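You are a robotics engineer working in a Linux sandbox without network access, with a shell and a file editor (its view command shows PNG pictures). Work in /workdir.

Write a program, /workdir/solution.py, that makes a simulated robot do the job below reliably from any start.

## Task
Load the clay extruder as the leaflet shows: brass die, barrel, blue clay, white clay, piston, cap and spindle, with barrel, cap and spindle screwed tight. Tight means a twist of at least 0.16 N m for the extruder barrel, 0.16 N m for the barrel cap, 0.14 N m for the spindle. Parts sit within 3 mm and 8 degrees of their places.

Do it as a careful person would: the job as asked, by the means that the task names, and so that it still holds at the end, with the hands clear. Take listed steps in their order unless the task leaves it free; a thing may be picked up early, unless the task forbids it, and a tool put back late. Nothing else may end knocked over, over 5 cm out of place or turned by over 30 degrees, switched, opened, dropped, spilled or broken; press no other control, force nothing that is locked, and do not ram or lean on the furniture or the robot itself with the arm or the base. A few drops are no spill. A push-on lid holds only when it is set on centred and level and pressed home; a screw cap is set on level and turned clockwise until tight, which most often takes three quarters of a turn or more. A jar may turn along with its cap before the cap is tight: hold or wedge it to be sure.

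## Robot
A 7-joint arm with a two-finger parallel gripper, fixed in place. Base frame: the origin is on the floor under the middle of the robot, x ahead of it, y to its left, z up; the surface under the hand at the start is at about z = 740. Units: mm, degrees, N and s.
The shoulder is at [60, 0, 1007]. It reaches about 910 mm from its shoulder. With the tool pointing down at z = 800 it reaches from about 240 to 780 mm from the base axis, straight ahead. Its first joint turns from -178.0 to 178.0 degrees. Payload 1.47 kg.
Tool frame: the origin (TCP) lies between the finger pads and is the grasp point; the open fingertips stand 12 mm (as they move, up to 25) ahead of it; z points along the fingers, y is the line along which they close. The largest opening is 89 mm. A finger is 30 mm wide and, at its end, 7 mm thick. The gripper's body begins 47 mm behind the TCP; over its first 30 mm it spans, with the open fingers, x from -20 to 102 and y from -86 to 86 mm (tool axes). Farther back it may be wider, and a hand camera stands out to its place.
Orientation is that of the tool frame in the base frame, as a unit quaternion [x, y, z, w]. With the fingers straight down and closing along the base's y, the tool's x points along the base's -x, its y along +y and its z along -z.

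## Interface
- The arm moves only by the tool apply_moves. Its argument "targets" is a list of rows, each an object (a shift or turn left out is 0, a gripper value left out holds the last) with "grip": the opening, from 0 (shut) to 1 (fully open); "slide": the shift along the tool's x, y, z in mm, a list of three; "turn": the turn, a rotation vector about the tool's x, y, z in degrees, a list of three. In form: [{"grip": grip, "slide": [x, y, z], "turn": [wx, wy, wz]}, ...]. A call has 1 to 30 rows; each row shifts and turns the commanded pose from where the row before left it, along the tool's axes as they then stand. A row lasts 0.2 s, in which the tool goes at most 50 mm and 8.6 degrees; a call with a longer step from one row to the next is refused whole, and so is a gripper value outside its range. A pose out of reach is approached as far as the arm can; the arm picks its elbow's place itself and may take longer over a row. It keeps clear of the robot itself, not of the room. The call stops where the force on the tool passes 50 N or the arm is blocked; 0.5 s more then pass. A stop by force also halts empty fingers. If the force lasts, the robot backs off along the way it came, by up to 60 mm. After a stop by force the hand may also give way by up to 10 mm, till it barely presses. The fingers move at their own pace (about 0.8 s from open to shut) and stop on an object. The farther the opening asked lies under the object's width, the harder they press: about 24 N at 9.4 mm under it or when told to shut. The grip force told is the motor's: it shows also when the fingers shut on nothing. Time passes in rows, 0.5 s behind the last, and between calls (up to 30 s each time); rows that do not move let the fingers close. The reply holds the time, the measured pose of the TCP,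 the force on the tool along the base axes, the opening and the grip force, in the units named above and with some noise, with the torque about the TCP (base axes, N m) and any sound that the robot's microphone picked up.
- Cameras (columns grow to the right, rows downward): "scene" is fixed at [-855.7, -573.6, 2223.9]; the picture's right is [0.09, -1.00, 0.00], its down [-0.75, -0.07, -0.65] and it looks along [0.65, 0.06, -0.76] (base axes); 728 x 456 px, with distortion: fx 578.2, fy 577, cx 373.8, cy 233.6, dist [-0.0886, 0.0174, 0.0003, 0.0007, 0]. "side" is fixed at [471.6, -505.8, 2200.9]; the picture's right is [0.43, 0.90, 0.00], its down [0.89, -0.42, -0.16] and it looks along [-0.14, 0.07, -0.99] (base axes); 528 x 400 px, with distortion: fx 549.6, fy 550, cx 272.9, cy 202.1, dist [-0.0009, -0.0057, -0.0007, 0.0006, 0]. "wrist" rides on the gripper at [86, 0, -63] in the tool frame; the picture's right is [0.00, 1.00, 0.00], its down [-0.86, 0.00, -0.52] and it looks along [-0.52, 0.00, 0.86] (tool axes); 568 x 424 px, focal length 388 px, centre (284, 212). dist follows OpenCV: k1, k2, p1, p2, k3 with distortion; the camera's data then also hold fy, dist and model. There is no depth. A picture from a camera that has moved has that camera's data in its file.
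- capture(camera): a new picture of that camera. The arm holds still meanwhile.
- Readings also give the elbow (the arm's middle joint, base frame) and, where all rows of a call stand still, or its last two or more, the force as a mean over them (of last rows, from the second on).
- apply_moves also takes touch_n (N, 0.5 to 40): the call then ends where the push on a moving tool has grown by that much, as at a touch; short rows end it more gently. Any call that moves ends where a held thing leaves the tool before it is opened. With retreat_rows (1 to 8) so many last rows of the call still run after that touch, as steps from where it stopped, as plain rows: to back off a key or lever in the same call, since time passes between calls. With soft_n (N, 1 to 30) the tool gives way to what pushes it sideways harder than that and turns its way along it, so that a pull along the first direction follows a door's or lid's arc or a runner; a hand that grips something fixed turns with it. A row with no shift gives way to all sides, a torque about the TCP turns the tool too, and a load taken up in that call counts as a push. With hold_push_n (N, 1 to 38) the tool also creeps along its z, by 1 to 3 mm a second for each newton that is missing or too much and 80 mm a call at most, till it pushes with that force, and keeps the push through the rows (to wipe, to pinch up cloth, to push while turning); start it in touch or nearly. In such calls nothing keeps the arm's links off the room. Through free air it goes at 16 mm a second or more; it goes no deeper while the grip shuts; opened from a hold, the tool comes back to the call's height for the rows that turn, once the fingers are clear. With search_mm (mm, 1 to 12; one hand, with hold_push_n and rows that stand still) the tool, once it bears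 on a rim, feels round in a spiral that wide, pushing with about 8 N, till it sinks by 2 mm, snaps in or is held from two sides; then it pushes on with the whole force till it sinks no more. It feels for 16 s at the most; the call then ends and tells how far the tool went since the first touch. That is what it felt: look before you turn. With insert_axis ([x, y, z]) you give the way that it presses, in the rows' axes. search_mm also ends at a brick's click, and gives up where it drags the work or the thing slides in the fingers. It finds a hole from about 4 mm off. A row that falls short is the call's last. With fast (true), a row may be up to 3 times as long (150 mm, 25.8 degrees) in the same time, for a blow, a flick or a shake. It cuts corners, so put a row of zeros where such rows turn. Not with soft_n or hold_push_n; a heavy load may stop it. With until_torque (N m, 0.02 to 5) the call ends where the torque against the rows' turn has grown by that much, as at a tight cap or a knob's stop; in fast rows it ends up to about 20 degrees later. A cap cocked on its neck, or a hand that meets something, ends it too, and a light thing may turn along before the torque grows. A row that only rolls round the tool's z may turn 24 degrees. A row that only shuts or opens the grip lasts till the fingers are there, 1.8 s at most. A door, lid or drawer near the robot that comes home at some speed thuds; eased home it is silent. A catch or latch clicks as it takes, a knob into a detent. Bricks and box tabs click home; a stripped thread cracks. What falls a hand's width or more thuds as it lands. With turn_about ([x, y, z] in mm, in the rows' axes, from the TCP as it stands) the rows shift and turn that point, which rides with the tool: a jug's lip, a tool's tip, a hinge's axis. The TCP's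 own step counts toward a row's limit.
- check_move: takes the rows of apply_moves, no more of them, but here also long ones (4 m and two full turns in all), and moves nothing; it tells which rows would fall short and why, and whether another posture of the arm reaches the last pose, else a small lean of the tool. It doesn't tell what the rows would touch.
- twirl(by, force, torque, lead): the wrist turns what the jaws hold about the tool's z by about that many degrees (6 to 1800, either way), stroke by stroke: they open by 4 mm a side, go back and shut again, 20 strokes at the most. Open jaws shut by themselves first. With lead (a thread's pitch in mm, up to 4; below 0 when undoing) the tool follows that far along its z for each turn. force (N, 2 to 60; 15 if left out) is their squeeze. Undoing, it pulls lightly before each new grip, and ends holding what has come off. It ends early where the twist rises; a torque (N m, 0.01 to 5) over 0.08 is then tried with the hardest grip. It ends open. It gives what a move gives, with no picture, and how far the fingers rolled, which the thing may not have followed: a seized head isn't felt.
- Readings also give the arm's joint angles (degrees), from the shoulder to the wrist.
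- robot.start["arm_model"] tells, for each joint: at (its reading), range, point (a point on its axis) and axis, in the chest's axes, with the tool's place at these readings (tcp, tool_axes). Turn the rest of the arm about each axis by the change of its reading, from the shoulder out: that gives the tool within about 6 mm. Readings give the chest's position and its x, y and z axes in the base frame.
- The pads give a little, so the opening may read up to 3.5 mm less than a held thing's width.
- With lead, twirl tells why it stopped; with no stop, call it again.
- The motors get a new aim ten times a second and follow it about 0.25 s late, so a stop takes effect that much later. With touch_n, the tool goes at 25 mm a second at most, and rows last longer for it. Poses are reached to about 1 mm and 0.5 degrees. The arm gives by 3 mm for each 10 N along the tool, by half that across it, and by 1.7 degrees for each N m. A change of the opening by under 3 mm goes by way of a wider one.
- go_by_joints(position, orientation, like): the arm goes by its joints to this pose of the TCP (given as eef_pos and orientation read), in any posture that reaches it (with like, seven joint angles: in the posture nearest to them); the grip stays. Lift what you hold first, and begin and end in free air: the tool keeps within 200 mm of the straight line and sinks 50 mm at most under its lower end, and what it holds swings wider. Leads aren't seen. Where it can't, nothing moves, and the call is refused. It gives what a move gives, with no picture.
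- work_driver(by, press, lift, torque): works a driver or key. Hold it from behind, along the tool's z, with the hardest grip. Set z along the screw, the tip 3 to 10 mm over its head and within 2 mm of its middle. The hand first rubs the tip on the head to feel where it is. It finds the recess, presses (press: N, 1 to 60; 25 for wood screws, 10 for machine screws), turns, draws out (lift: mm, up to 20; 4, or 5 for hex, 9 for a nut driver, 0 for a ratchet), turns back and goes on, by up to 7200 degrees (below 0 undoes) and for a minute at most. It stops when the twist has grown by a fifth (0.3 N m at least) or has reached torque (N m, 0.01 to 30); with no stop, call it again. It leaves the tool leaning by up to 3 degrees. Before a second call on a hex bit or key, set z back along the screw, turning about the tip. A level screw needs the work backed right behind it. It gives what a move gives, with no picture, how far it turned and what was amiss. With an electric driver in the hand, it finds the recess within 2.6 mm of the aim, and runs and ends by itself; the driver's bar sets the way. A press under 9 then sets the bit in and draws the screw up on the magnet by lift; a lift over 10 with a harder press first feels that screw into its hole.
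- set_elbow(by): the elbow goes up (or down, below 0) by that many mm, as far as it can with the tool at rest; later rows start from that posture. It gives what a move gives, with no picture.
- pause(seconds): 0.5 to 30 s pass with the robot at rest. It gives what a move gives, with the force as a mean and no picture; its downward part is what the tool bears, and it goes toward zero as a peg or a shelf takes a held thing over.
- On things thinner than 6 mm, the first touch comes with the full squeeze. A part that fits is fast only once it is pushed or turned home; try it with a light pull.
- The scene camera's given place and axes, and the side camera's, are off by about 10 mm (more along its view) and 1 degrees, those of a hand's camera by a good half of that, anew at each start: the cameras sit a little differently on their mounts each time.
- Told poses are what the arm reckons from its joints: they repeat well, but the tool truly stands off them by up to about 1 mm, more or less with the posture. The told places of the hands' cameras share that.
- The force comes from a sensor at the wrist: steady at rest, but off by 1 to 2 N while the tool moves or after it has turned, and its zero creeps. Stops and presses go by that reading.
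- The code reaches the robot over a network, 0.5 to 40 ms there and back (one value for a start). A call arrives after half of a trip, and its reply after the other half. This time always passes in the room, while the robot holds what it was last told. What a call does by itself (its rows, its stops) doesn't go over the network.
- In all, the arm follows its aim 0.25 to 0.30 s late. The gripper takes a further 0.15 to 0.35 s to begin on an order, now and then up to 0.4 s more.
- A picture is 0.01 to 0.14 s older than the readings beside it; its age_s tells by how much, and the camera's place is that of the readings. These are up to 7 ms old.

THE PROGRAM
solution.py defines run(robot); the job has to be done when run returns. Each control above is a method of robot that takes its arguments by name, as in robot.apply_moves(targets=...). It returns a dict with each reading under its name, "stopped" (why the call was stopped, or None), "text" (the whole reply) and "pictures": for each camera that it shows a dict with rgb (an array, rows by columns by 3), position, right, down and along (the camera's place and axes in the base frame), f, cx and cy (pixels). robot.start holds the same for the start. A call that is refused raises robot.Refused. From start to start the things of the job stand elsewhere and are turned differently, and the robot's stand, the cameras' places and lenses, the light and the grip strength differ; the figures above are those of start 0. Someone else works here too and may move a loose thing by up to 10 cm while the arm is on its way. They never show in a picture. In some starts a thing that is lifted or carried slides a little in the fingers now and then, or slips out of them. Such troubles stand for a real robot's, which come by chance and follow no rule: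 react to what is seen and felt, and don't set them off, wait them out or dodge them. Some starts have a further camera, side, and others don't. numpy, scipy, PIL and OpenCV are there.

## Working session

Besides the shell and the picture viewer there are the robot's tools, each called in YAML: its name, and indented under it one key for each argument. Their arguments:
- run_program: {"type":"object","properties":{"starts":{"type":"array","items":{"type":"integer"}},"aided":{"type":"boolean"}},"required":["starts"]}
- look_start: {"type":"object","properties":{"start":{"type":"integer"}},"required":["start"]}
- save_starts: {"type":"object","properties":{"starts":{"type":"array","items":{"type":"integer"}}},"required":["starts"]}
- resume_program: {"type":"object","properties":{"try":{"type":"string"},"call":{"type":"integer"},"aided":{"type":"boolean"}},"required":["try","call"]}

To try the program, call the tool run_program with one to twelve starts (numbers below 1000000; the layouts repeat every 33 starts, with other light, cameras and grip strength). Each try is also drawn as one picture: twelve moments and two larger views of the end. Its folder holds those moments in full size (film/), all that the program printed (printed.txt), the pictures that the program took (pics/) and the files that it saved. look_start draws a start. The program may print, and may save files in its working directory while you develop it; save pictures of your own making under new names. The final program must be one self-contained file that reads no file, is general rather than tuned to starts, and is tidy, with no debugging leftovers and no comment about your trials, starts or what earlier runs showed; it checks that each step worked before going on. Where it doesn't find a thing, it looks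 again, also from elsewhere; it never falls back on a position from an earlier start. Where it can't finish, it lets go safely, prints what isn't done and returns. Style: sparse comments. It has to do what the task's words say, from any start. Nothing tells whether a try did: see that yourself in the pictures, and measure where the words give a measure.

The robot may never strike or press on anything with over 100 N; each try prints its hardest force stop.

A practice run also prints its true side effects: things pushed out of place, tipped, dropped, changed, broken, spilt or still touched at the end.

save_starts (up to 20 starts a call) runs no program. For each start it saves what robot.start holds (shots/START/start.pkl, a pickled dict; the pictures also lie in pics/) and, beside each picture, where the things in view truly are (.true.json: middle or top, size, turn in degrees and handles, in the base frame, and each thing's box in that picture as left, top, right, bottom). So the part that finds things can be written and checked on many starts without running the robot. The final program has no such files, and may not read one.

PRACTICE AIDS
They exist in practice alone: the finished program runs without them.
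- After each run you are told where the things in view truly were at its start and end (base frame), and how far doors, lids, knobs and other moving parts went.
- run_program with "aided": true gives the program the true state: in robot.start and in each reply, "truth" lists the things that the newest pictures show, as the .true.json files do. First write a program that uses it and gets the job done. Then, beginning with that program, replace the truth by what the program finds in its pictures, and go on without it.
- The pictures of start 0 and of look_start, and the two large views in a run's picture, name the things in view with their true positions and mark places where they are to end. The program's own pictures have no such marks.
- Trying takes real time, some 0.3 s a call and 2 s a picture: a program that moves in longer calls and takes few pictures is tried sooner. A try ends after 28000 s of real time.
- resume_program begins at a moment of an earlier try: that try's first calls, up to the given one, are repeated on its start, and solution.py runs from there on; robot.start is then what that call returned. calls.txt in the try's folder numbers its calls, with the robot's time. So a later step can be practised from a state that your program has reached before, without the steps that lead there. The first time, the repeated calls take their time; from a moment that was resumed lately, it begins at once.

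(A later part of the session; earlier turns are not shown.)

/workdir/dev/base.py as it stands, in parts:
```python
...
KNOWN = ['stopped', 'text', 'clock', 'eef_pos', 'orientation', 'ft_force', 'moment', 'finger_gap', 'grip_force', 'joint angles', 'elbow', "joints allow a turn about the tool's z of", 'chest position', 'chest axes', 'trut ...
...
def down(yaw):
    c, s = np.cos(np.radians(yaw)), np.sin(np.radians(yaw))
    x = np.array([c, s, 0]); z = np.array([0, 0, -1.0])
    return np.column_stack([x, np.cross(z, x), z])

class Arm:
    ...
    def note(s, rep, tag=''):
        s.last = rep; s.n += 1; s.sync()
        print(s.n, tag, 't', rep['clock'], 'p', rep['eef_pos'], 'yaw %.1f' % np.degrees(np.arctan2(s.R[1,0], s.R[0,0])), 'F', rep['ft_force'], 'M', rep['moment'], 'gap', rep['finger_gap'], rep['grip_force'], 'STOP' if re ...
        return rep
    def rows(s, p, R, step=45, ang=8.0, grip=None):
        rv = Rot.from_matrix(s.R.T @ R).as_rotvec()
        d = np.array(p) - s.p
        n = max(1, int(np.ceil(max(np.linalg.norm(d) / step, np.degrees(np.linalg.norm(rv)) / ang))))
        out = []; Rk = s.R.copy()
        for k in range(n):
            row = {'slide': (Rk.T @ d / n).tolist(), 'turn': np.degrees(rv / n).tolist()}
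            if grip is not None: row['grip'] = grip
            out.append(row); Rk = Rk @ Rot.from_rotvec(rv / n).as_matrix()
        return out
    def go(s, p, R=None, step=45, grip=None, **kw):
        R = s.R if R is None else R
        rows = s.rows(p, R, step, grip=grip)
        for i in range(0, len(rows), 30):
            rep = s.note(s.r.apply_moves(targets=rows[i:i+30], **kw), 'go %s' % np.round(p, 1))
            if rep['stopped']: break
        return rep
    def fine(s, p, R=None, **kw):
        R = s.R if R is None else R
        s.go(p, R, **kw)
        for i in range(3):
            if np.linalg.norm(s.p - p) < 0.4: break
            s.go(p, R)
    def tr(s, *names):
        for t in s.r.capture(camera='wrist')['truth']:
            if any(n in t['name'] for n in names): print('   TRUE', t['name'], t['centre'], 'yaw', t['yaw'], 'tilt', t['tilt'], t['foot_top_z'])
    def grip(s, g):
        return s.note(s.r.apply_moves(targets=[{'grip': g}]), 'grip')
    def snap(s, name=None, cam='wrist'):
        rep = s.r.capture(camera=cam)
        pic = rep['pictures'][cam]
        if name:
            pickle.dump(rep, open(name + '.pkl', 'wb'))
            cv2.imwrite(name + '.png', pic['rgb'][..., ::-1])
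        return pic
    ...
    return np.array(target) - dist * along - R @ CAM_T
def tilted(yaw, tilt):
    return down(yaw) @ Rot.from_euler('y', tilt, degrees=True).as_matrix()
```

View /workdir/pics/v.png

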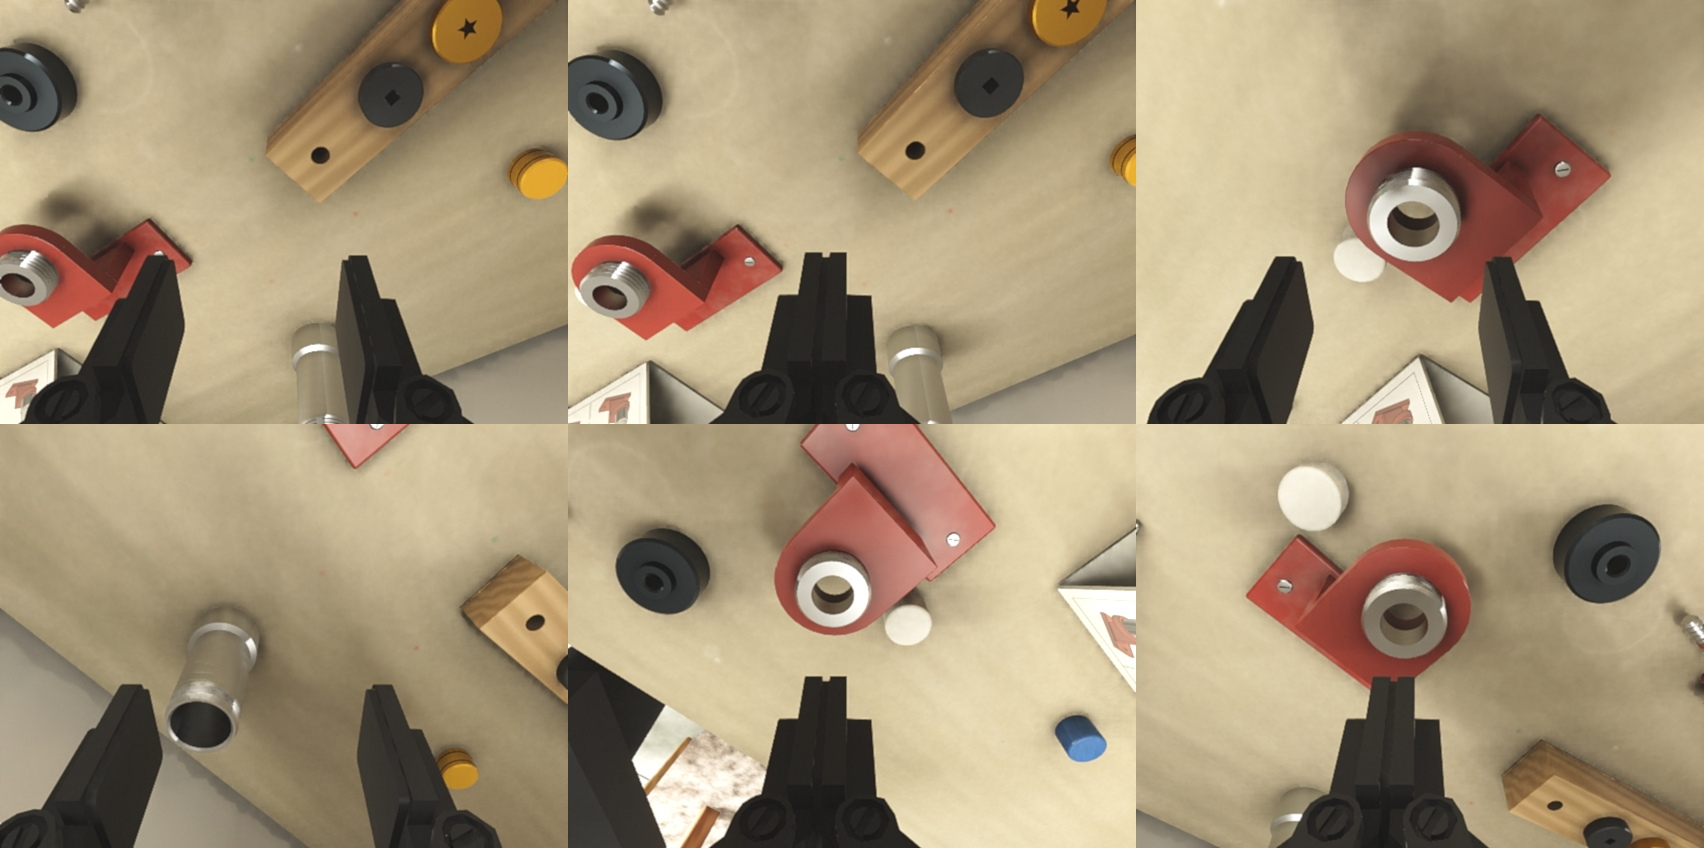

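```bash
cd /workdir/dev; python3 - <<'E'
s=open('base.py').read()
i=s.index("    def rows("); j=s.index("    def go(")
s=s[:i]+'''    def rows(s, p, R, step=45, ang=8.0, grip=None):
        p = np.array(p, float)
        e0, e1 = angles(s.R), angles(R)
        e0[0] = azimuth(s.p) - s.last['joint angles'][6] + wrap(e0[0] - azimuth(s.p) + s.last['joint angles'][6])
        if abs(wrap(e1[0] - e0[0])) < 3: e1[0] = e0[0] + wrap(e1[0] - e0[0])
        else: e1[0] = azimuth(p) + wrap(e1[0] - azimuth(p))
        n = max(1, int(np.ceil(max(np.linalg.norm(p - s.p) / step, np.linalg.norm(e1 - e0) / ang))))
        out = []; Rk = s.R.copy()
        for k in range(1, n + 1):
            Rn = tilted(*(e0 + (e1 - e0) * k / n))
            row = {'slide': (Rk.T @ (p - s.p) / n).tolist(), 'turn': Rot.from_matrix(Rk.T @ Rn).as_rotvec(degrees=True).tolist()}
            if grip is not None: row['grip'] = grip
            out.append(row); Rk = Rn
        return out
'''+s[j:]
s=s[:s.index("def tilted")]+'''FLIP = np.diag([1.0, -1, -1])
def tilted(yaw, tilt=0, lean=0):
    return Rot.from_euler('ZYX', [yaw, -tilt, lean], degrees=True).as_matrix() @ FLIP
def angles(R):
    return Rot.from_matrix(R @ FLIP).as_euler('ZYX', degrees=True) * [1, -1, 1]
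def wrap(a): return (a + 180) % 360 - 180
def azimuth(p): return np.degrees(np.arctan2(p[1], p[0] - 60))
'''
s=s.replace("            if rep['stopped']: break\n","            if rep['stopped']: break\n            assert 'out of reach' not in rep['text'], rep['text']\n")
s=s.replace("{k: v for k, v in rep.items() if k not in KNOWN} or '')","{k: v for k, v in rep.items() if k not in KNOWN + ['mean force']} or '')")
open('base.py','w').write(s)
exec(s)
print(np.allclose(tilted(40,20), down(40) @ Rot.from_euler('y', 20, degrees=True).as_matrix()), angles(tilted(40,20,5)))
E
cat base.py e4.py > ../solution.py
```

```text
True [40. 20.  5.]
```

run_program:
  starts: [0]
  aided: true

```text
start 0: the program ran to its end; ended at 133 s after 65 calls; force stops 0; side effects: none; picture: runs/007_start0/film.png
truly, at the start (base frame, mm): brass die middle [545.0, -170.0, 774.0], turned -123.0 degrees; blue clay slug middle [147.0, -578.0, 753.0], turned 19.0 degrees; white clay slug middle [264.0, -420.0, 753.0], turned 57.0 degrees; piston middle [652.0, -251.0, 751.0], turned -67.0 degrees; extruder barrel middle [538.0, -466.0, 792.0], turned -28.0 degrees; barrel cap middle [295.0, -258.0, 755.0], turned -50.0 degrees; spindle middle [361.0, -171.0, 763.0], turned 138.0 degrees; black die middle [518.0, -212.0, 774.0], turned -123.0 degrees; leaflet middle [200.0, -740.0, 873.0], turned -136.0 degrees; die rack middle [532.0, -191.0, 758.0], turned -123.0 degrees
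truly, at the end (base frame, mm): brass die middle [307.0, -372.0, 812.0], turned -126.0 degrees; blue clay slug middle [147.0, -578.0, 753.0], turned 19.0 degrees; white clay slug middle [264.0, -420.0, 753.0], turned 57.0 degrees; piston middle [652.0, -251.0, 751.0], turned -67.0 degrees; extruder barrel middle [308.0, -371.0, 853.0], turned 102.0 degrees; barrel cap middle [295.0, -258.0, 755.0], turned -50.0 degrees; spindle middle [361.0, -171.0, 763.0], turned 138.0 degrees; black die middle [518.0, -212.0, 774.0], turned -123.0 degrees; die rack middle [531.0, -191.0, 758.0], turned -123.0 degrees; steel die middle [572.0, -128.0, 774.0], turned -123.0 degrees; leaflet middle [200.0, -740.0, 873.0], turned -136.0 degrees
12: the force on the tool changed by as much as was ask {'stopped in row 12': "the force on the tool changed by as much as was asked; the commanded pose now lies on the row's line, as far along as the tool got"}
   TRUE extruder barrel [308.0, -371.0, 862.0] yaw 103.0 tilt 0 [809.0, 914.0]
35 push t 53.9 p [307.2, -371.3, 904.4] yaw 0.1 F [-1.7, 2.9, 5.7] M [0.07, 0.04, -0.02] gap 40.3 23.4   
   TRUE extruder barrel [308.0, -371.0, 862.0] yaw 103.0 tilt 0 [809.0, 914.0]
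36 turn t 55.1 p [307.5, -371.3, 903.9] yaw -29.7 F [-0.3, 1.7, 2.2] M [-0.04, 0.0, -0.01] gap 40.1 22.7   
   TRUE extruder barrel [308.0, -371.0, 862.0] yaw 75.0 tilt 0 [809.0, 914.0]
37 turn t 56.3 p [307.5, -371.3, 903.8] yaw -60.1 F [-0.2, 1.0, 2.5] M [-0.02, 0.03, 0.02] gap 40.1 22.3   
   TRUE extruder barrel [308.0, -371.0, 861.0] yaw 45.0 tilt 0 [809.0, 914.0]
38 turn t 57.5 p [307.4, -371.4, 903.5] yaw -90.0 F [-0.3, 1.3, 1.9] M [-0.11, 0.06, 0.02] gap 40.1 22.7   
   TRUE extruder barrel [308.0, -371.0, 861.0] yaw 15.0 tilt 0 [809.0, 914.0]
39 turn t 58.7 p [307.4, -371.4, 903.3] yaw -119.7 F [-0.2, 3.2, 3.8] M [-0.22, 0.11, 0.03] gap 40.1 22.3   
   TRUE extruder barrel [308.0, -371.0, 861.0] yaw -15.0 tilt 0 [808.0, 913.0]
40 turn t 59.9 p [307.2, -371.6, 903.0] yaw -150.0 F [0.6, 4.4, 3.7] M [-0.36, 0.23, 0.03] gap 40.1 22.8   
   TRUE extruder barrel [308.0, -371.0, 861.0] yaw -45.0 tilt 0 [808.0, 913.0]
41 turn t 61.1 p [307.2, -371.6, 902.8] yaw 179.9 F [0.1, 4.8, 2.8] M [-0.45, 0.21, 0.03] gap 40.1 23.1   
   TRUE extruder barrel [308.0, -371.0, 860.0] yaw -75.0 tilt 0 [808.0, 913.0]
42 twirl t 131.9 p [307.6, -371.3, 897.2] yaw -122.4 F [0.7, 2.2, -1.4] M [-0.31, 0.11, -0.01] gap 60.7 0.1 STOP the twist at the wrist rose to the torque asked for {'fingers rolled': 880.0, 'strokes': 7}
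clock: 131.9
eef_pos: [307.6, -371.3, 897.2]
orientation: [-0.482, 0.876, 0.005, 0.002]
ft_force: [0.7, 2.2, -1.4]
mean force: [0.77, 2.17, -1.38]
moment: [-0.31, 0.11, -0.01]
finger_gap: 60.7
grip_force: 0.1
joint angles: [-31.4, 1.0, -25.1, 127.9, 0.9, 51.7, 65.3]
elbow: [92.8, -46.9, 1299.0]
chest position: [-0.2, 0.1, 1006.9]
chest axes: [[1.0, 0.0, 0.0], [0.0, 1.0, 0.0], [0.0, 0.0, 1.0]]
fingers rolled: 880.0
strokes: 7
stopped: the twist at the wrist rose to the torque asked for
   TRUE extruder barrel [308.0, -371.0, 853.0] yaw 102.0 tilt 0 [800.0, 905.0]
43 go [ 307.6 -371.3  957.2] t 132.9 p [307.2, -371.6, 956.5] yaw -122.3 F [0.8, 2.0, -1.4] M [-0.29, 0.13, -0.01] gap 60.7 0.1
```

```bash
cd /workdir/runs/007*; grep -E "TRUE|grip t|STOP|push" printed.txt | head -14 | cut -c1-170; python3 -c "
import cv2, numpy as np
r=lambda n: cv2.imread(n+'.png')
ims=[r(n) for n in ('die_pre','die_over','die_done','bar_pre','bar_over','bar_done')]
cv2.imwrite('../../pics/v.png',np.vstack([np.hstack(ims[:3]),np.hstack(ims[3:])]))
"
```

```text
8 grip t 12.9 p [545.0, -169.9, 801.7] yaw 57.2 F [-1.1, -3.4, 2.0] M [0.47, -0.2, 0.0] gap 36.0 24.2   
   TRUE brass die [545.0, -170.0, 774.0] yaw -123.0 tilt 0 [762.0, 786.0]
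   TRUE brass die [544.0, -169.0, 852.0] yaw -123.0 tilt 0 [840.0, 864.0]
14 go [ 306.7 -371.8  830. ] t 22.1 p [306.9, -372.3, 841.1] yaw 57.2 F [0.0, 0.1, 0.4] M [-0.02, -0.03, 0.0] gap 36.0 24.0 STOP stopped in row 15: the force on the tool 
   TRUE brass die [307.0, -372.0, 812.0] yaw -126.0 tilt 0 [800.0, 824.0]
15 grip t 23.3 p [306.9, -372.3, 841.1] yaw 57.2 F [0.1, 0.3, 0.4] M [-0.05, 0.01, 0.0] gap 52.8 0.1   
   TRUE brass die [307.0, -372.0, 812.0] yaw -126.0 tilt 0 [800.0, 824.0]
27 grip t 40.7 p [538.3, -466.2, 835.0] yaw -129.9 F [0.5, 1.9, -0.4] M [-0.25, 0.08, -0.01] gap 40.8 24.0   
   TRUE extruder barrel [538.0, -466.0, 792.0] yaw -28.0 tilt 0 [740.0, 845.0]
   TRUE extruder barrel [538.0, -466.0, 908.0] yaw -28.0 tilt 0 [856.0, 961.0]
34 go [ 306.7 -371.8  880. ] t 52.2 p [307.2, -371.2, 904.4] yaw 0.1 F [-0.3, 0.5, 0.0] M [0.02, -0.02, 0.01] gap 40.3 23.4 STOP stopped in row 12: the force on the tool 
   TRUE extruder barrel [308.0, -371.0, 862.0] yaw 103.0 tilt 0 [809.0, 914.0]
35 push t 53.9 p [307.2, -371.3, 904.4] yaw 0.1 F [-1.7, 2.9, 5.7] M [0.07, 0.04, -0.02] gap 40.3 23.4   
   TRUE extruder barrel [308.0, -371.0, 862.0] yaw 103.0 tilt 0 [809.0, 914.0]
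```

View /workdir/pics/v.png

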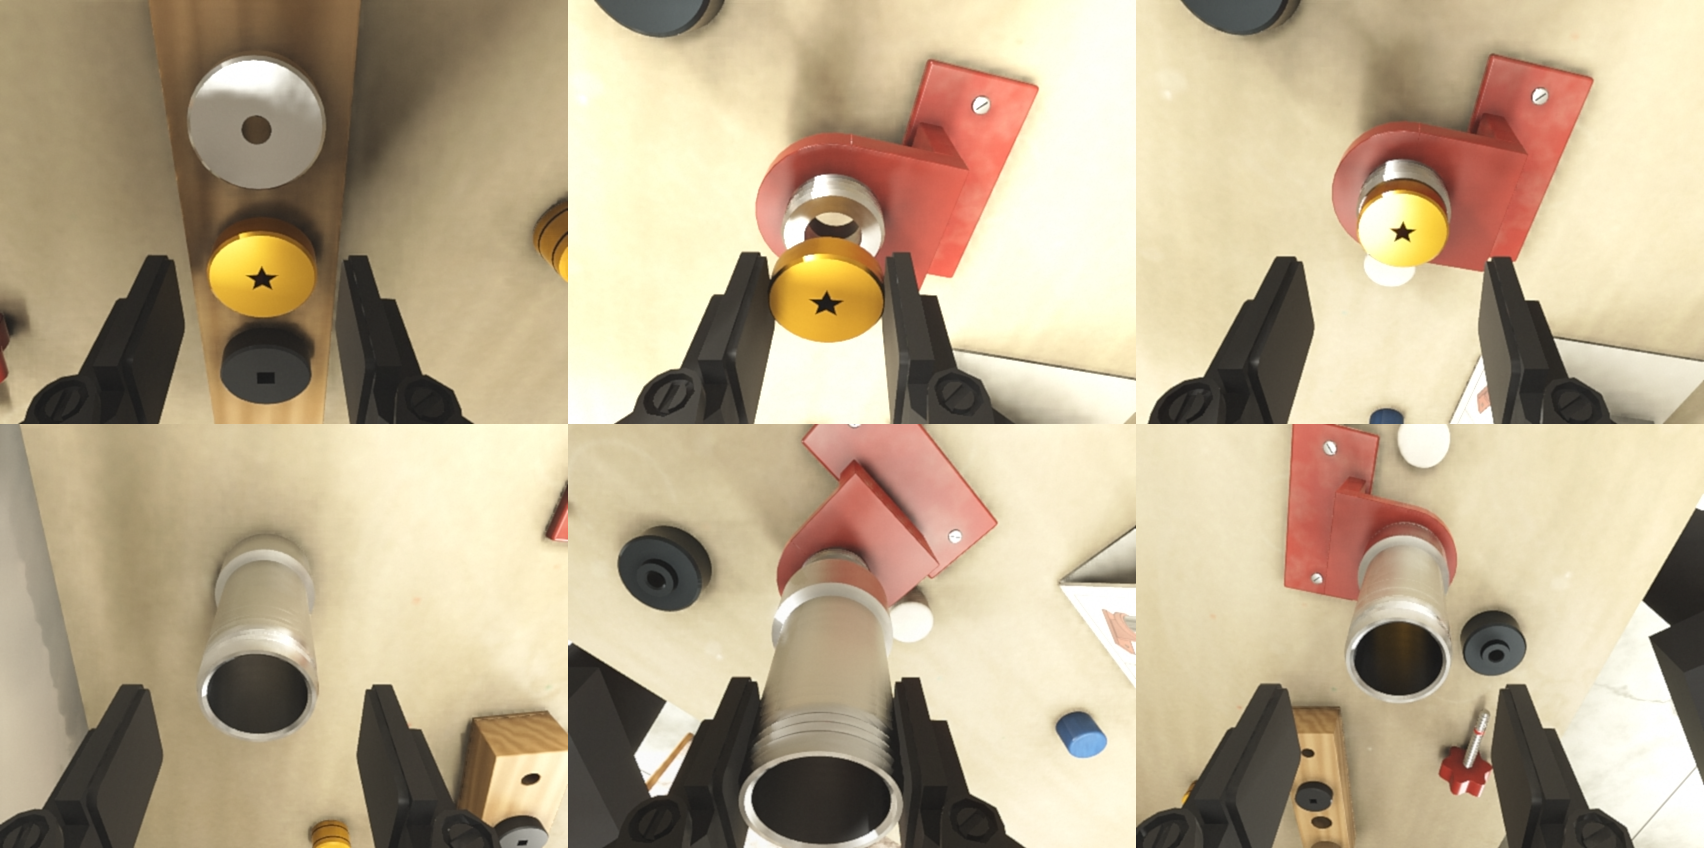

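```bash
cd /workdir/dev; tail -2 ../runs/007*/calls.txt; python3 - <<'E'
s=open('base.py').read()
s=s.replace("if k not in KNOWN + ['mean force']}","if k not in KNOWN + ['mean force'] and not k.startswith('stopped')}").replace("(rep['stopped'] or '')[:70]","(rep['stopped'] or '')[:60]")
s=s.replace("""        for t in s.r.capture(camera='wrist')['truth']:""","""        rep = s.r.capture(camera='wrist')
        for t in rep['truth']:""")
open('base.py','w').write(s)
E
cat > e5.py <<'E'
def run(robot):
    a = Arm(robot)
    B = np.array([307.4, -371.3])
    for name, c, zg, yaw in (('blue', [147, -578], 780, 60), ('white', [264, -420], 780, -175), ('piston', [652, -251], 776, 60)):
        R = down(yaw)
        a.go([*c, 970], R, grip=0.52); a.go([*c, 800]); a.fine([*c, zg], R)
        a.grip(0); a.go([*c, 970])
        R = down(0)
        a.go([*B, 970], R); a.fine([*B, 952], R); a.snap(name + '_over')
        a.go([*B, 928], R, step=2, touch_n=3); a.tr(name)
        a.grip(0.55); a.go([*B, 970]); a.tr(name); a.snap(name + '_done')
    c = [295, -258]
    R = down(0)
    a.go([*c, 970], R, grip=0.75); a.go([*c, 810]); a.fine([*c, 768], R); a.grip(0); a.go([*c, 970])
    a.go([*B, 970], R); a.fine([*B, 945], R); a.snap('cap_over')
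    a.go([*B, 915], R, step=2, touch_n=4); a.tr('cap')
    rep = a.note(robot.twirl(by=1400, torque=0.25, lead=3), 'twirl'); a.tr('cap', 'extruder')
    a.go(a.p + [0, 0, 60]); a.snap('cap_done')
    R = tilted(228, 45); K = np.array([383.8, -145.7, 763]); P = K - 11 * R[:, 2]
    a.go(P + [0, 0, 150], R, grip=0.75); a.go(P + [0, 0, 50], R); a.snap('sp_pre'); a.fine(P, R, touch_n=5); a.grip(0); a.tr('spindle')
    a.go(P + [0, 0, 150], R); a.tr('spindle')
    R = tilted(50, -45); tip = np.array([0, 0, 11]) + 78 * np.array([0.7071, 0, 0.7071])
    a.go([380, -200, 1030], R); a.tr('spindle')
    a.go(np.array([*B, 960]) - R @ tip, R); a.fine(np.array([*B, 930]) - R @ tip, R); a.tr('spindle'); a.snap('sp_over')
E
cat base.py e5.py > ../solution.py
```

```text
64 132.9 s apply_moves
65 133.0 s capture
```

resume_program:
  try: "007_start0"
  call: 64
  aided: true

```text
start 0: the program ran to its end; ended at 308 s after 91 calls; force stops 0; side effects: ext spindle is still touched; picture: runs/008_start0/film.png
truly, at the start (base frame, mm): brass die middle [545.0, -170.0, 774.0], turned -123.0 degrees; blue clay slug middle [147.0, -578.0, 753.0], turned 19.0 degrees; white clay slug middle [264.0, -420.0, 753.0], turned 57.0 degrees; piston middle [652.0, -251.0, 751.0], turned -67.0 degrees; extruder barrel middle [538.0, -466.0, 792.0], turned -28.0 degrees; barrel cap middle [295.0, -258.0, 755.0], turned -50.0 degrees; spindle middle [361.0, -171.0, 763.0], turned 138.0 degrees; black die middle [518.0, -212.0, 774.0], turned -123.0 degrees; leaflet middle [200.0, -740.0, 873.0], turned -136.0 degrees; die rack middle [532.0, -191.0, 758.0], turned -123.0 degrees
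truly, at the end (base frame, mm): brass die middle [307.0, -372.0, 812.0], turned -126.0 degrees; blue clay slug middle [308.0, -371.0, 837.0], turned -46.0 degrees; white clay slug middle [308.0, -372.0, 864.0], turned -130.0 degrees; piston middle [308.0, -371.0, 889.0], turned -123.0 degrees; extruder barrel middle [308.0, -371.0, 853.0], turned 102.0 degrees; barrel cap middle [308.0, -371.0, 908.0], turned -75.0 degrees; spindle middle [307.0, -373.0, 973.0], turned -41.0 degrees; black die middle [518.0, -212.0, 774.0], turned -123.0 degrees; die rack middle [531.0, -191.0, 758.0], turned -123.0 degrees; steel die middle [572.0, -128.0, 774.0], turned -123.0 degrees; leaflet middle [200.0, -740.0, 873.0], turned -136.0 degrees
 [307.0, -371.1, 925.2] yaw 149.6 F [1.9, 4.7, -2.4] M [-0.66, 0.3, 0.0] gap 74.9 0.0   {'fingers rolled': 1110.0, 'strokes': 7}
   TRUE extruder barrel [308.0, -371.0, 853.0] yaw 102.0 tilt 0 [800.0, 905.0]
   TRUE barrel cap [308.0, -371.0, 908.0] yaw -75.0 tilt 0 [893.0, 923.0]
55 go [ 307.  -371.1  985.2] t 284.3 p [306.6, -371.3, 985.5] yaw 149.6 F [2.0, 4.6, -2.7] M [-0.63, 0.32, 0.0] gap 74.9 0.0   
56 go [ 389.  -139.9  920.8] t 287.3 p [389.9, -140.2, 920.7] yaw -132.2 F [1.1, 2.5, -1.9] M [-0.39, 0.23, 0.1] gap 66.7 0.0   
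57 go [ 389.  -139.9  820.8] t 288.5 p [389.2, -140.1, 821.0] yaw -132.2 F [1.6, 2.7, -1.5] M [-0.39, 0.25, 0.11] gap 66.7 0.0   
58 go [ 389.  -139.9  770.8] t 291.1 p [388.0, -139.9, 770.2] yaw -131.6 F [-0.2, -0.2, 0.1] M [0.02, -0.02, 0.0] gap 66.7 0.0   
59 go [ 389.  -139.9  770.8] t 291.9 p [389.1, -139.7, 771.3] yaw -131.6 F [-0.1, 0.0, -0.3] M [-0.01, 0.01, 0.0] gap 66.7 0.0   
60 go [ 389.  -139.9  770.8] t 292.8 p [388.9, -139.6, 770.2] yaw -132.4 F [-0.1, 0.3, -0.2] M [-0.03, 0.0, 0.02] gap 66.7 0.1   
61 go [ 389.  -139.9  770.8] t 293.5 p [389.2, -139.6, 771.5] yaw -132.1 F [0.0, 0.1, -0.5] M [-0.05, 0.04, 0.01] gap 66.7 0.0   
62 grip t 295.4 p [389.3, -139.6, 771.5] yaw -132.0 F [-0.1, 0.0, -0.3] M [-0.03, 0.02, 0.02] gap 50.9 23.7   
   TRUE spindle [361.0, -171.0, 763.0] yaw 138.0 tilt 90 [739.0, 786.0]
63 go [ 389.  -139.9  920.8] t 296.8 p [387.9, -140.1, 921.2] yaw -132.2 F [-0.1, -0.2, -1.0] M [-0.01, 0.02, -0.01] gap 50.9 23.3   
   TRUE spindle [360.0, -171.0, 912.0] yaw 138.0 tilt 90 [888.0, 936.0]
64 go [ 380 -200 1030] t 302.8 p [381.7, -199.4, 1030.2] yaw 50.1 F [0.3, -1.8, -0.5] M [0.21, 0.04, -0.14] gap 50.9 23.9   
   TRUE spindle [376.0, -206.0, 988.0] yaw -41.0 tilt 0 [944.0, 1032.0]
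65 go [ 312.4 -365.3 1045.8] t 304.4 p [311.6, -366.1, 1045.9] yaw 50.5 F [0.0, -2.2, -0.4] M [0.23, 0.01, -0.14] gap 50.9 23.8   
66 go [ 312.4 -365.3 1015.8] t 305.4 p [312.0, -364.9, 1015.3] yaw 49.6 F [-0.2, -1.9, -0.3] M [0.22, -0.03, -0.11] gap 50.9 24.4   
67 go [ 312.4 -365.3 1015.8] t 306.1 p [313.4, -365.7, 1015.4] yaw 49.6 F [0.2, -1.9, -0.5] M [0.2, 0.02, -0.14] gap 50.9 23.7   
68 go [ 312.4 -365.3 1015.8] t 306.9 p [312.2, -364.7, 1016.1] yaw 50.4 F [0.0, -1.9, -0.4] M [0.21, 0.0, -0.12] gap 50.9 23.2   
69 go [ 312.4 -365.3 1015.8] t 307.7 p [312.2, -365.9, 1015.8] yaw 49.8 F [0.0, -1.7, -0.5] M [0.18, 0.0, -0.1] gap 50.9 23.4   
   TRUE spindle [307.0, -373.0, 973.0] yaw -41.0 tilt 0 [929.0, 1018.0]
```

```bash
cd /workdir/runs/008*; grep -E "TRUE|grip t|STOP|push|twirl" printed.txt | head -24 | sed 's/M \[[^]]*\]//' | cut -c1-150; tail -2 calls.txt; python3 -c "
import cv2, numpy as np
r=lambda n: cv2.imread(n+'.png')
ims=[r(n) for n in ('blue_over','blue_done','white_done','piston_over','piston_done','cap_over','cap_done','sp_pre','sp_over')]
cv2.imwrite('../../pics/v.png',cv2.resize(np.vstack([np.hstack(ims[:3]),np.hstack(ims[3:6]),np.hstack(ims[6:])]),None,fx=.85,fy=.85,interpolation=cv2.INTER_AREA))
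"
```

```text
7 grip t 144.1 p [147.2, -578.2, 780.7] yaw 60.0 F [0.2, 0.4, -0.5]  gap 30.7 24.2   
14 go [ 307.4 -371.3  928. ] t 154.6 p [307.3, -371.5, 930.1] yaw 0.3 F [0.1, 0.2, 0.6]  gap 30.5 23.8 STOP stopped in row 13: the force on the tool c
   TRUE blue clay slug [308.0, -371.0, 896.0] yaw -44.0 tilt 0 [882.0, 909.0]
15 grip t 155.8 p [307.3, -371.5, 930.1] yaw 0.3 F [0.2, 0.1, 0.2]  gap 49.2 0.0   
   TRUE blue clay slug [308.0, -371.0, 837.0] yaw -46.0 tilt 0 [824.0, 851.0]
23 grip t 168.1 p [264.0, -419.6, 780.4] yaw -174.8 F [1.2, 3.0, -0.6]  gap 30.7 24.3   
27 go [ 307.4 -371.3  928. ] t 178.5 p [307.5, -371.6, 930.2] yaw 0.3 F [-0.1, -0.3, 0.2]  gap 30.7 24.3 STOP stopped in row 12: the force on the tool
   TRUE white clay slug [309.0, -371.0, 903.0] yaw -128.0 tilt 0 [890.0, 917.0]
28 grip t 179.9 p [307.5, -371.6, 930.2] yaw 0.3 F [0.1, -0.2, -0.1]  gap 48.7 0.0   
   TRUE white clay slug [308.0, -372.0, 864.0] yaw -130.0 tilt 0 [851.0, 878.0]
36 grip t 190.9 p [652.6, -251.2, 776.8] yaw 59.8 F [0.3, 0.4, 0.0]  gap 31.9 23.9   
43 go [ 307.4 -371.3  928. ] t 203.5 p [307.2, -371.8, 930.2] yaw 0.1 F [0.0, 0.3, 0.4]  gap 31.9 23.6 STOP stopped in row 12: the force on the tool c
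   TRUE piston [307.0, -372.0, 904.0] yaw -126.0 tilt 0 [893.0, 915.0]
44 grip t 204.7 p [307.1, -371.8, 930.2] yaw 0.1 F [-0.3, 0.1, 0.1]  gap 48.7 0.0   
   TRUE piston [308.0, -371.0, 889.0] yaw -123.0 tilt 0 [878.0, 900.0]
49 grip t 211.1 p [295.0, -257.9, 768.0] yaw -0.2 F [-0.1, -0.1, 0.0]  gap 51.1 23.9   
53 go [ 307.4 -371.3  915. ] t 216.9 p [308.0, -371.5, 933.8] yaw 0.2 F [0.2, -0.3, 0.2]  gap 50.4 21.5 STOP stopped in row 8: the force on the tool c
   TRUE barrel cap [309.0, -372.0, 920.0] yaw -45.0 tilt 0 [905.0, 936.0]
54 twirl t 283.1 p [307.0, -371.1, 925.2] yaw 149.6 F [1.9, 4.7, -2.4]  gap 74.9 0.0   {'fingers rolled': 1110.0, 'strokes': 7}
   TRUE extruder barrel [308.0, -371.0, 853.0] yaw 102.0 tilt 0 [800.0, 905.0]
   TRUE barrel cap [308.0, -371.0, 908.0] yaw -75.0 tilt 0 [893.0, 923.0]
62 grip t 295.4 p [389.3, -139.6, 771.5] yaw -132.0 F [-0.1, 0.0, -0.3]  gap 50.9 23.7   
   TRUE spindle [361.0, -171.0, 763.0] yaw 138.0 tilt 90 [739.0, 786.0]
   TRUE spindle [360.0, -171.0, 912.0] yaw 138.0 tilt 90 [888.0, 936.0]
154 307.7 s capture
155 307.7 s capture
```

View /workdir/pics/v.png

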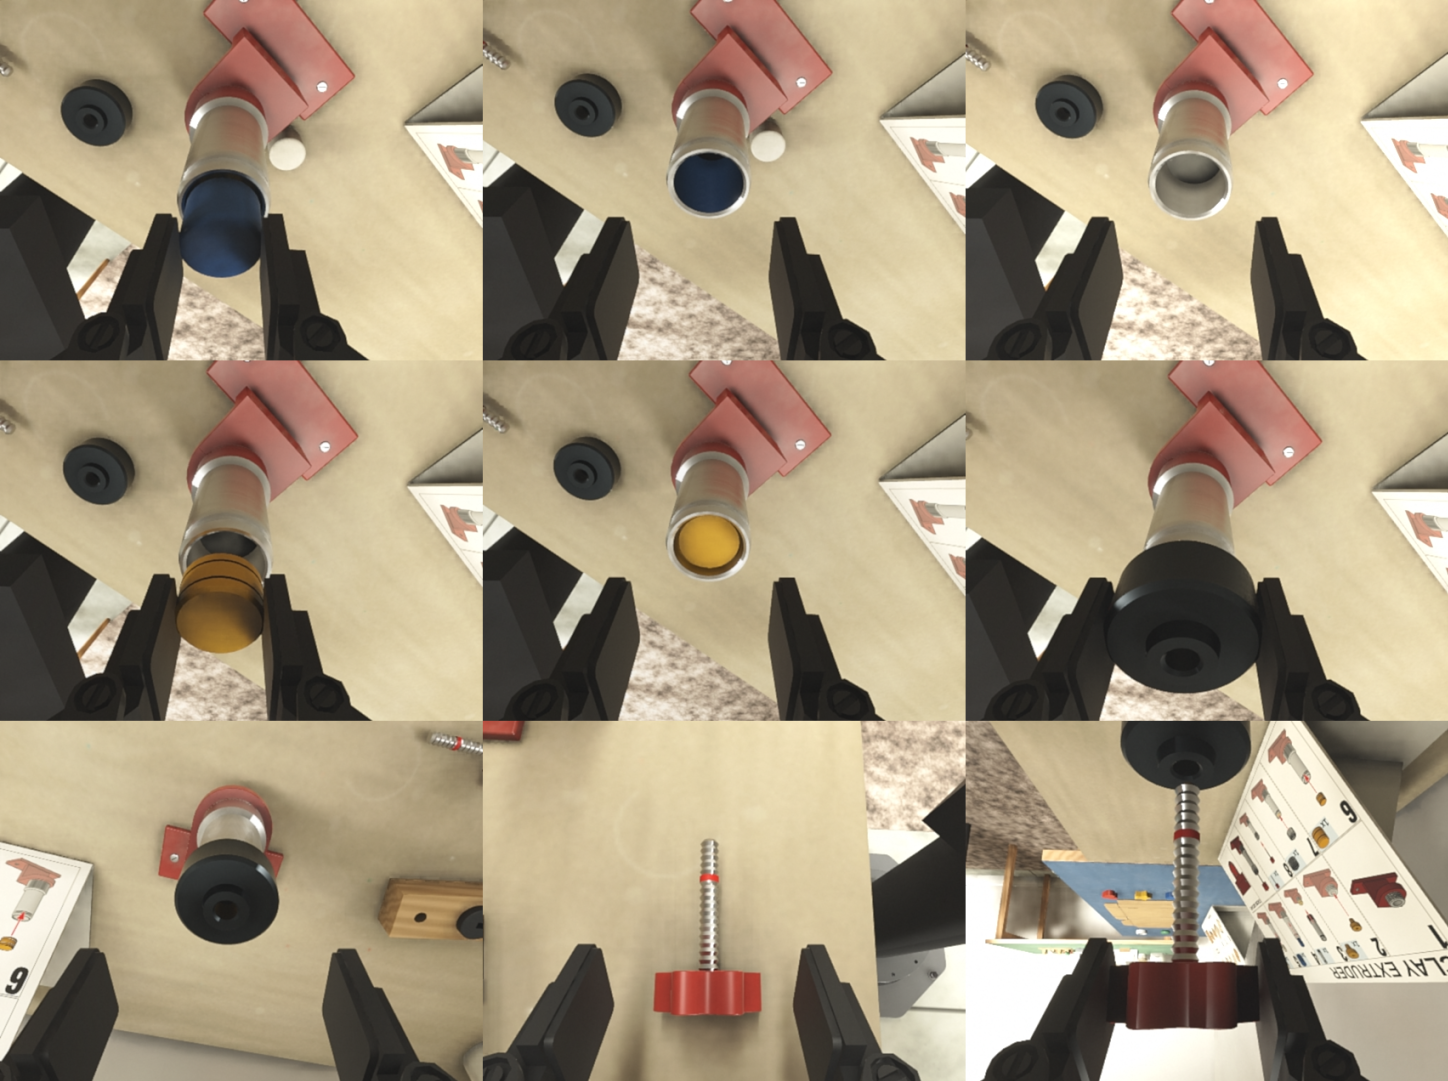

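```bash
cd /workdir/dev
cat > e6.py <<'E'
def run(robot):
    a = Arm(robot)
    R = tilted(50, -45)
    a.go(a.p + [0.6, 1.5, 0], R); a.tr('spindle')
    a.go(a.p + [0, 0, -20], R, step=2, touch_n=3); a.tr('spindle')
    ax = (a.R.T @ [0, 0, -1]).tolist()
    rep = a.note(robot.apply_moves(targets=[{}] * 5, hold_push_n=8, search_mm=4, insert_axis=ax), 'search'); a.tr('spindle'); a.snap('in')
    a.grip(0.75); a.tr('spindle'); a.note(robot.pause(seconds=3)); a.tr('spindle'); a.snap('rel')
    a.go(a.p - 70 * R[:, 2], R); a.tr('spindle'); a.snap('back')
    B = np.array([307.4, -371.3])
    R = down(50)
    a.go([*B, 1070], R); a.snap('top'); a.fine([*B, 1015], R); a.tr('spindle')
    rep = a.note(robot.twirl(by=360, torque=0.22, lead=3), 'twirl'); a.tr('spindle')
    rep = a.note(robot.twirl(by=1800, torque=0.22, lead=3), 'twirl'); a.tr('spindle', 'piston', 'clay', 'cap')
    print(rep['text'][-300:])
    a.go(a.p + [0, 0, 60]); a.snap('done')
E
cat base.py e6.py > ../solution.py
```

```text
(no output)
```

resume_program:
  try: "008_start0"
  call: 153
  aided: true

```text
start 0: the program ran to its end; ended at 347 s after 28 calls; force stops 0; side effects: none; picture: runs/009_start0/film.png
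truly, at the start (base frame, mm): brass die middle [545.0, -170.0, 774.0], turned -123.0 degrees; blue clay slug middle [147.0, -578.0, 753.0], turned 19.0 degrees; white clay slug middle [264.0, -420.0, 753.0], turned 57.0 degrees; piston middle [652.0, -251.0, 751.0], turned -67.0 degrees; extruder barrel middle [538.0, -466.0, 792.0], turned -28.0 degrees; barrel cap middle [295.0, -258.0, 755.0], turned -50.0 degrees; spindle middle [361.0, -171.0, 763.0], turned 138.0 degrees; black die middle [518.0, -212.0, 774.0], turned -123.0 degrees; leaflet middle [200.0, -740.0, 873.0], turned -136.0 degrees; die rack middle [532.0, -191.0, 758.0], turned -123.0 degrees
truly, at the end (base frame, mm): blue clay slug middle [307.0, -372.0, 837.0], turned -44.0 degrees; white clay slug middle [307.0, -370.0, 864.0], turned -141.0 degrees; piston middle [652.0, -251.0, 751.0], turned -67.0 degrees; extruder barrel middle [308.0, -371.0, 853.0], turned 102.0 degrees; barrel cap middle [308.0, -371.0, 906.0], turned -47.0 degrees; spindle middle [361.0, -171.0, 763.0], turned 138.0 degrees; black die middle [518.0, -212.0, 774.0], turned -123.0 degrees; die rack middle [531.0, -191.0, 758.0], turned -123.0 degrees
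0, 1033.4] yaw 50.4 F [-0.1, 0.1, 0.0] M [0.0, -0.01, 0.01] gap 66.5 0.1   
   TRUE spindle [361.0, -171.0, 763.0] yaw 138.0 tilt 90 [739.0, 786.0]
5  t 334.0 p [321.6, -429.0, 1033.4] yaw 50.4 F [0.0, 0.1, 0.0] M [-0.01, -0.01, 0.01] gap 66.5 0.0   
   TRUE spindle [361.0, -171.0, 763.0] yaw 138.0 tilt 90 [739.0, 786.0]
6 go [ 353.4 -391.1 1082.9] t 335.1 p [353.0, -391.8, 1083.8] yaw 49.6 F [-0.2, 0.2, -0.3] M [-0.05, 0.01, 0.04] gap 66.5 0.0   
   TRUE spindle [361.0, -171.0, 763.0] yaw 138.0 tilt 90 [739.0, 786.0]
7 go [ 307.4 -371.3 1070. ] t 337.7 p [308.4, -371.1, 1068.5] yaw 50.2 F [-1.0, -0.5, 0.8] M [0.07, -0.14, -0.01] gap 66.5 0.0   
8 go [ 307.4 -371.3 1015. ] t 338.9 p [307.4, -370.9, 1015.1] yaw 50.2 F [-0.9, -0.1, 1.0] M [0.02, -0.13, -0.03] gap 66.5 0.0   
9 go [ 307.4 -371.3 1015. ] t 339.7 p [307.4, -370.9, 1015.3] yaw 50.2 F [-1.0, -0.2, 1.0] M [0.03, -0.16, -0.03] gap 66.5 0.1   
10 go [ 307.4 -371.3 1015. ] t 340.5 p [307.3, -372.1, 1015.1] yaw 49.7 F [-1.0, -0.2, 1.1] M [0.02, -0.15, -0.02] gap 66.5 0.1   
11 go [ 307.4 -371.3 1015. ] t 341.2 p [307.3, -370.9, 1015.6] yaw 50.2 F [-1.1, -0.2, 0.8] M [0.02, -0.15, -0.01] gap 66.5 0.0   
   TRUE spindle [361.0, -171.0, 763.0] yaw 138.0 tilt 90 [739.0, 786.0]
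12 twirl t 344.2 p [307.2, -371.1, 1014.3] yaw 50.1 F [-0.8, -0.1, 0.9] M [0.01, -0.11, -0.03] gap 0.0 19.6 STOP the jaws are shut, and hold nothing {'fingers rolled': 0.0, 'strokes': 0}
   TRUE spindle [361.0, -171.0, 763.0] yaw 138.0 tilt 90 [739.0, 786.0]
13 twirl t 346.4 p [307.1, -371.1, 1014.3] yaw 50.1 F [-0.8, -0.3, 1.0] M [0.03, -0.11, -0.02] gap 0.0 19.8 STOP the jaws are shut, and hold nothing {'fingers rolled': 0.0, 'strokes': 0}
   TRUE blue clay slug [307.0, -372.0, 837.0] yaw -44.0 tilt 0 [824.0, 851.0]
   TRUE white clay slug [307.0, -370.0, 864.0] yaw -141.0 tilt 0 [851.0, 878.0]
   TRUE piston [652.0, -251.0, 751.0] yaw -67.0 tilt 0 [740.0, 762.0]
   TRUE barrel cap [308.0, -371.0, 906.0] yaw -47.0 tilt 0 [891.0, 921.0]
   TRUE spindle [361.0, -171.0, 763.0] yaw 138.0 tilt 90 [739.0, 786.0]
nger_gap: 0.0
grip_force: 19.8
joint angles: [53.1, -73.0, -61.8, 109.7, -63.2, 109.0, -58.5]
elbow: [-66.8, -246.0, 1116.2]
chest position: [-0.2, 0.1, 1006.9]
chest axes: [[1.0, 0.0, 0.0], [0.0, 1.0, 0.0], [0.0, 0.0, 1.0]]
fingers rolled: 0.0
strokes: 0
stopped: the jaws are shut, and hold nothing
14 go [ 307.1 -371.1 1074.3] t 347.4 p [307.8, -371.0, 1074.5] yaw 50.2 F [-1.0, -0.3, 0.9] M [0.04, -0.13, -0.02] gap 0.0 19.6
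```

```bash
cd /workdir/runs/009*; head -16 printed.txt | sed 's/M \[[^]]*\]//' | cut -c1-330
```

```text
1 go [ 322.4 -429.5 1133.9] t 313.4 p [322.3, -429.0, 1134.4] yaw 50.1 F [1.1, 0.1, -0.8]  gap 0.0 19.3   
   TRUE spindle [361.0, -171.0, 763.0] yaw 138.0 tilt 90 [739.0, 786.0]
2 go [ 322.3 -429.  1114.4] t 316.1 p [321.9, -429.2, 1113.9] yaw 50.1 F [0.0, 0.2, 0.1]  gap 0.0 19.1   
   TRUE spindle [361.0, -171.0, 763.0] yaw 138.0 tilt 90 [739.0, 786.0]
3 search t 328.7 p [321.8, -429.2, 1033.5] yaw 50.1 F [-0.1, 0.1, 0.2]  gap 0.0 19.3   
   TRUE spindle [361.0, -171.0, 763.0] yaw 138.0 tilt 90 [739.0, 786.0]
4 grip t 330.4 p [321.6, -429.0, 1033.4] yaw 50.4 F [-0.1, 0.1, 0.0]  gap 66.5 0.1   
   TRUE spindle [361.0, -171.0, 763.0] yaw 138.0 tilt 90 [739.0, 786.0]
5  t 334.0 p [321.6, -429.0, 1033.4] yaw 50.4 F [0.0, 0.1, 0.0]  gap 66.5 0.0   
   TRUE spindle [361.0, -171.0, 763.0] yaw 138.0 tilt 90 [739.0, 786.0]
6 go [ 353.4 -391.1 1082.9] t 335.1 p [353.0, -391.8, 1083.8] yaw 49.6 F [-0.2, 0.2, -0.3]  gap 66.5 0.0   
   TRUE spindle [361.0, -171.0, 763.0] yaw 138.0 tilt 90 [739.0, 786.0]
7 go [ 307.4 -371.3 1070. ] t 337.7 p [308.4, -371.1, 1068.5] yaw 50.2 F [-1.0, -0.5, 0.8]  gap 66.5 0.0   
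8 go [ 307.4 -371.3 1015. ] t 338.9 p [307.4, -370.9, 1015.1] yaw 50.2 F [-0.9, -0.1, 1.0]  gap 66.5 0.0   
9 go [ 307.4 -371.3 1015. ] t 339.7 p [307.4, -370.9, 1015.3] yaw 50.2 F [-1.0, -0.2, 1.0]  gap 66.5 0.1   
10 go [ 307.4 -371.3 1015. ] t 340.5 p [307.3, -372.1, 1015.1] yaw 49.7 F [-1.0, -0.2, 1.1]  gap 66.5 0.1   
```

```bash
cd /workdir/dev; cat > e7.py <<'E'
def run(robot):
    a = Arm(robot)
    B = np.array([307.4, -371.3])
    R = down(57)
    a.go([545, -170, 900], R, grip=0.55); a.fine([545, -170, 802], R)
    a.grip(0); a.go([545, -170, 880])
    a.go([*B, 900], R); a.fine([*B, 865], R)
    a.go([*B, 830], R, step=2, touch_n=4)
    a.grip(0.6)
    R = down(-130)
    a.go([*B, 950]); a.go([538, -466, 950], R, grip=0.7); a.fine([538, -466, 835], R)
    a.grip(0); a.go([538, -466, 950])
    R = down(0)
    a.go([*B, 950], R); a.fine([B[0] + 2.5, B[1], 925], R)
    a.go([B[0] + 2.5, B[1], 880], R, step=2, touch_n=5); a.tr('extruder')
    rep = a.note(robot.apply_moves(targets=[{}] * 5, hold_push_n=8, search_mm=4), 'search'); a.tr('extruder')
    rep = a.note(robot.twirl(by=1500, torque=0.25, lead=3), 'twirl'); a.tr('extruder')
    a.go(a.p + [0, 0, 70])
    for name, c, zg, yaw in (('blue', [147, -578], 776, 60), ('white', [264, -420], 776, -175), ('piston', [652, -251], 773, 60)):
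        R = down(yaw)
        a.go([*c, 970], R, grip=0.52); a.go([*c, 800]); a.fine([*c, zg], R)
        a.grip(0); a.go([*c, 970])
        R = down(0)
        C = B + ([3, 0] if name == 'white' else [0, 2.5] if name == 'piston' else 0)
        a.go([*C, 970], R); a.fine([*C, 952], R)
        a.go([*C, 928], R, step=2, touch_n=3); a.tr(name)
        if name != 'blue': rep = a.note(robot.apply_moves(targets=[{}] * 5, hold_push_n=6, search_mm=4), 'search'); a.tr(name)
        a.grip(0.55); a.go([*B, 970]); a.tr(name)
    c = [295, -258]
    R = down(0)
    a.go([*c, 970], R, grip=0.75); a.go([*c, 810]); a.fine([*c, 768], R); a.grip(0); a.go([*c, 970])
    C = B + [2, 1]
    a.go([*C, 970], R); a.fine([*C, 945], R)
    a.go([*C, 915], R, step=2, touch_n=4); a.tr('cap')
    rep = a.note(robot.apply_moves(targets=[{}] * 5, hold_push_n=8, search_mm=4), 'search'); a.tr('cap')
    rep = a.note(robot.twirl(by=1500, torque=0.25, lead=3), 'twirl'); a.tr('cap', 'extruder')
    a.go(a.p + [0, 0, 60])
    R = tilted(228, 45); K = np.array([383.8, -145.7, 763]); P = K - 11 * R[:, 2]
    a.go(P + [0, 0, 150], R, grip=0.75); a.go(P + [0, 0, 50], R); a.fine(P, R, touch_n=5); a.grip(0); a.tr('spindle')
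    a.go(P + [0, 0, 150], R)
    R = tilted(50, -45); tip = np.array([0, 0, 11]) + 78 * np.array([0.7071, 0, 0.7071])
    a.go([380, -200, 1030], R)
    a.go(np.array([*B, 960]) - R @ tip, R); a.fine(np.array([B[0] + .6, B[1] + 1.5, 930]) - R @ tip, R); a.tr('spindle'); a.snap('sp_over')
    a.go(a.p + [0, 0, -20], R, step=2, touch_n=3); a.tr('spindle')
    ax = (a.R.T @ [0, 0, -1]).tolist()
    rep = a.note(robot.apply_moves(targets=[{}] * 5, hold_push_n=8, search_mm=4, insert_axis=ax), 'search'); a.tr('spindle'); a.snap('in')
    a.grip(0.75); a.tr('spindle'); a.note(robot.pause(seconds=3)); a.tr('spindle'); a.snap('rel')
    a.go(a.p - 70 * R[:, 2], R); a.tr('spindle'); a.snap('back')
    R = down(50)
    a.go([*B, 1070], R); a.snap('top'); a.fine([*B, 1015], R); a.tr('spindle')
    rep = a.note(robot.twirl(by=360, torque=0.22, lead=3), 'twirl'); a.tr('spindle')
    rep = a.note(robot.twirl(by=1800, torque=0.22, lead=3), 'twirl'); a.tr('spindle', 'piston', 'clay', 'cap')
    a.go(a.p + [0, 0, 60]); a.snap('done')
E
cat base.py e7.py > ../solution.py
```

```text
(no output)
```

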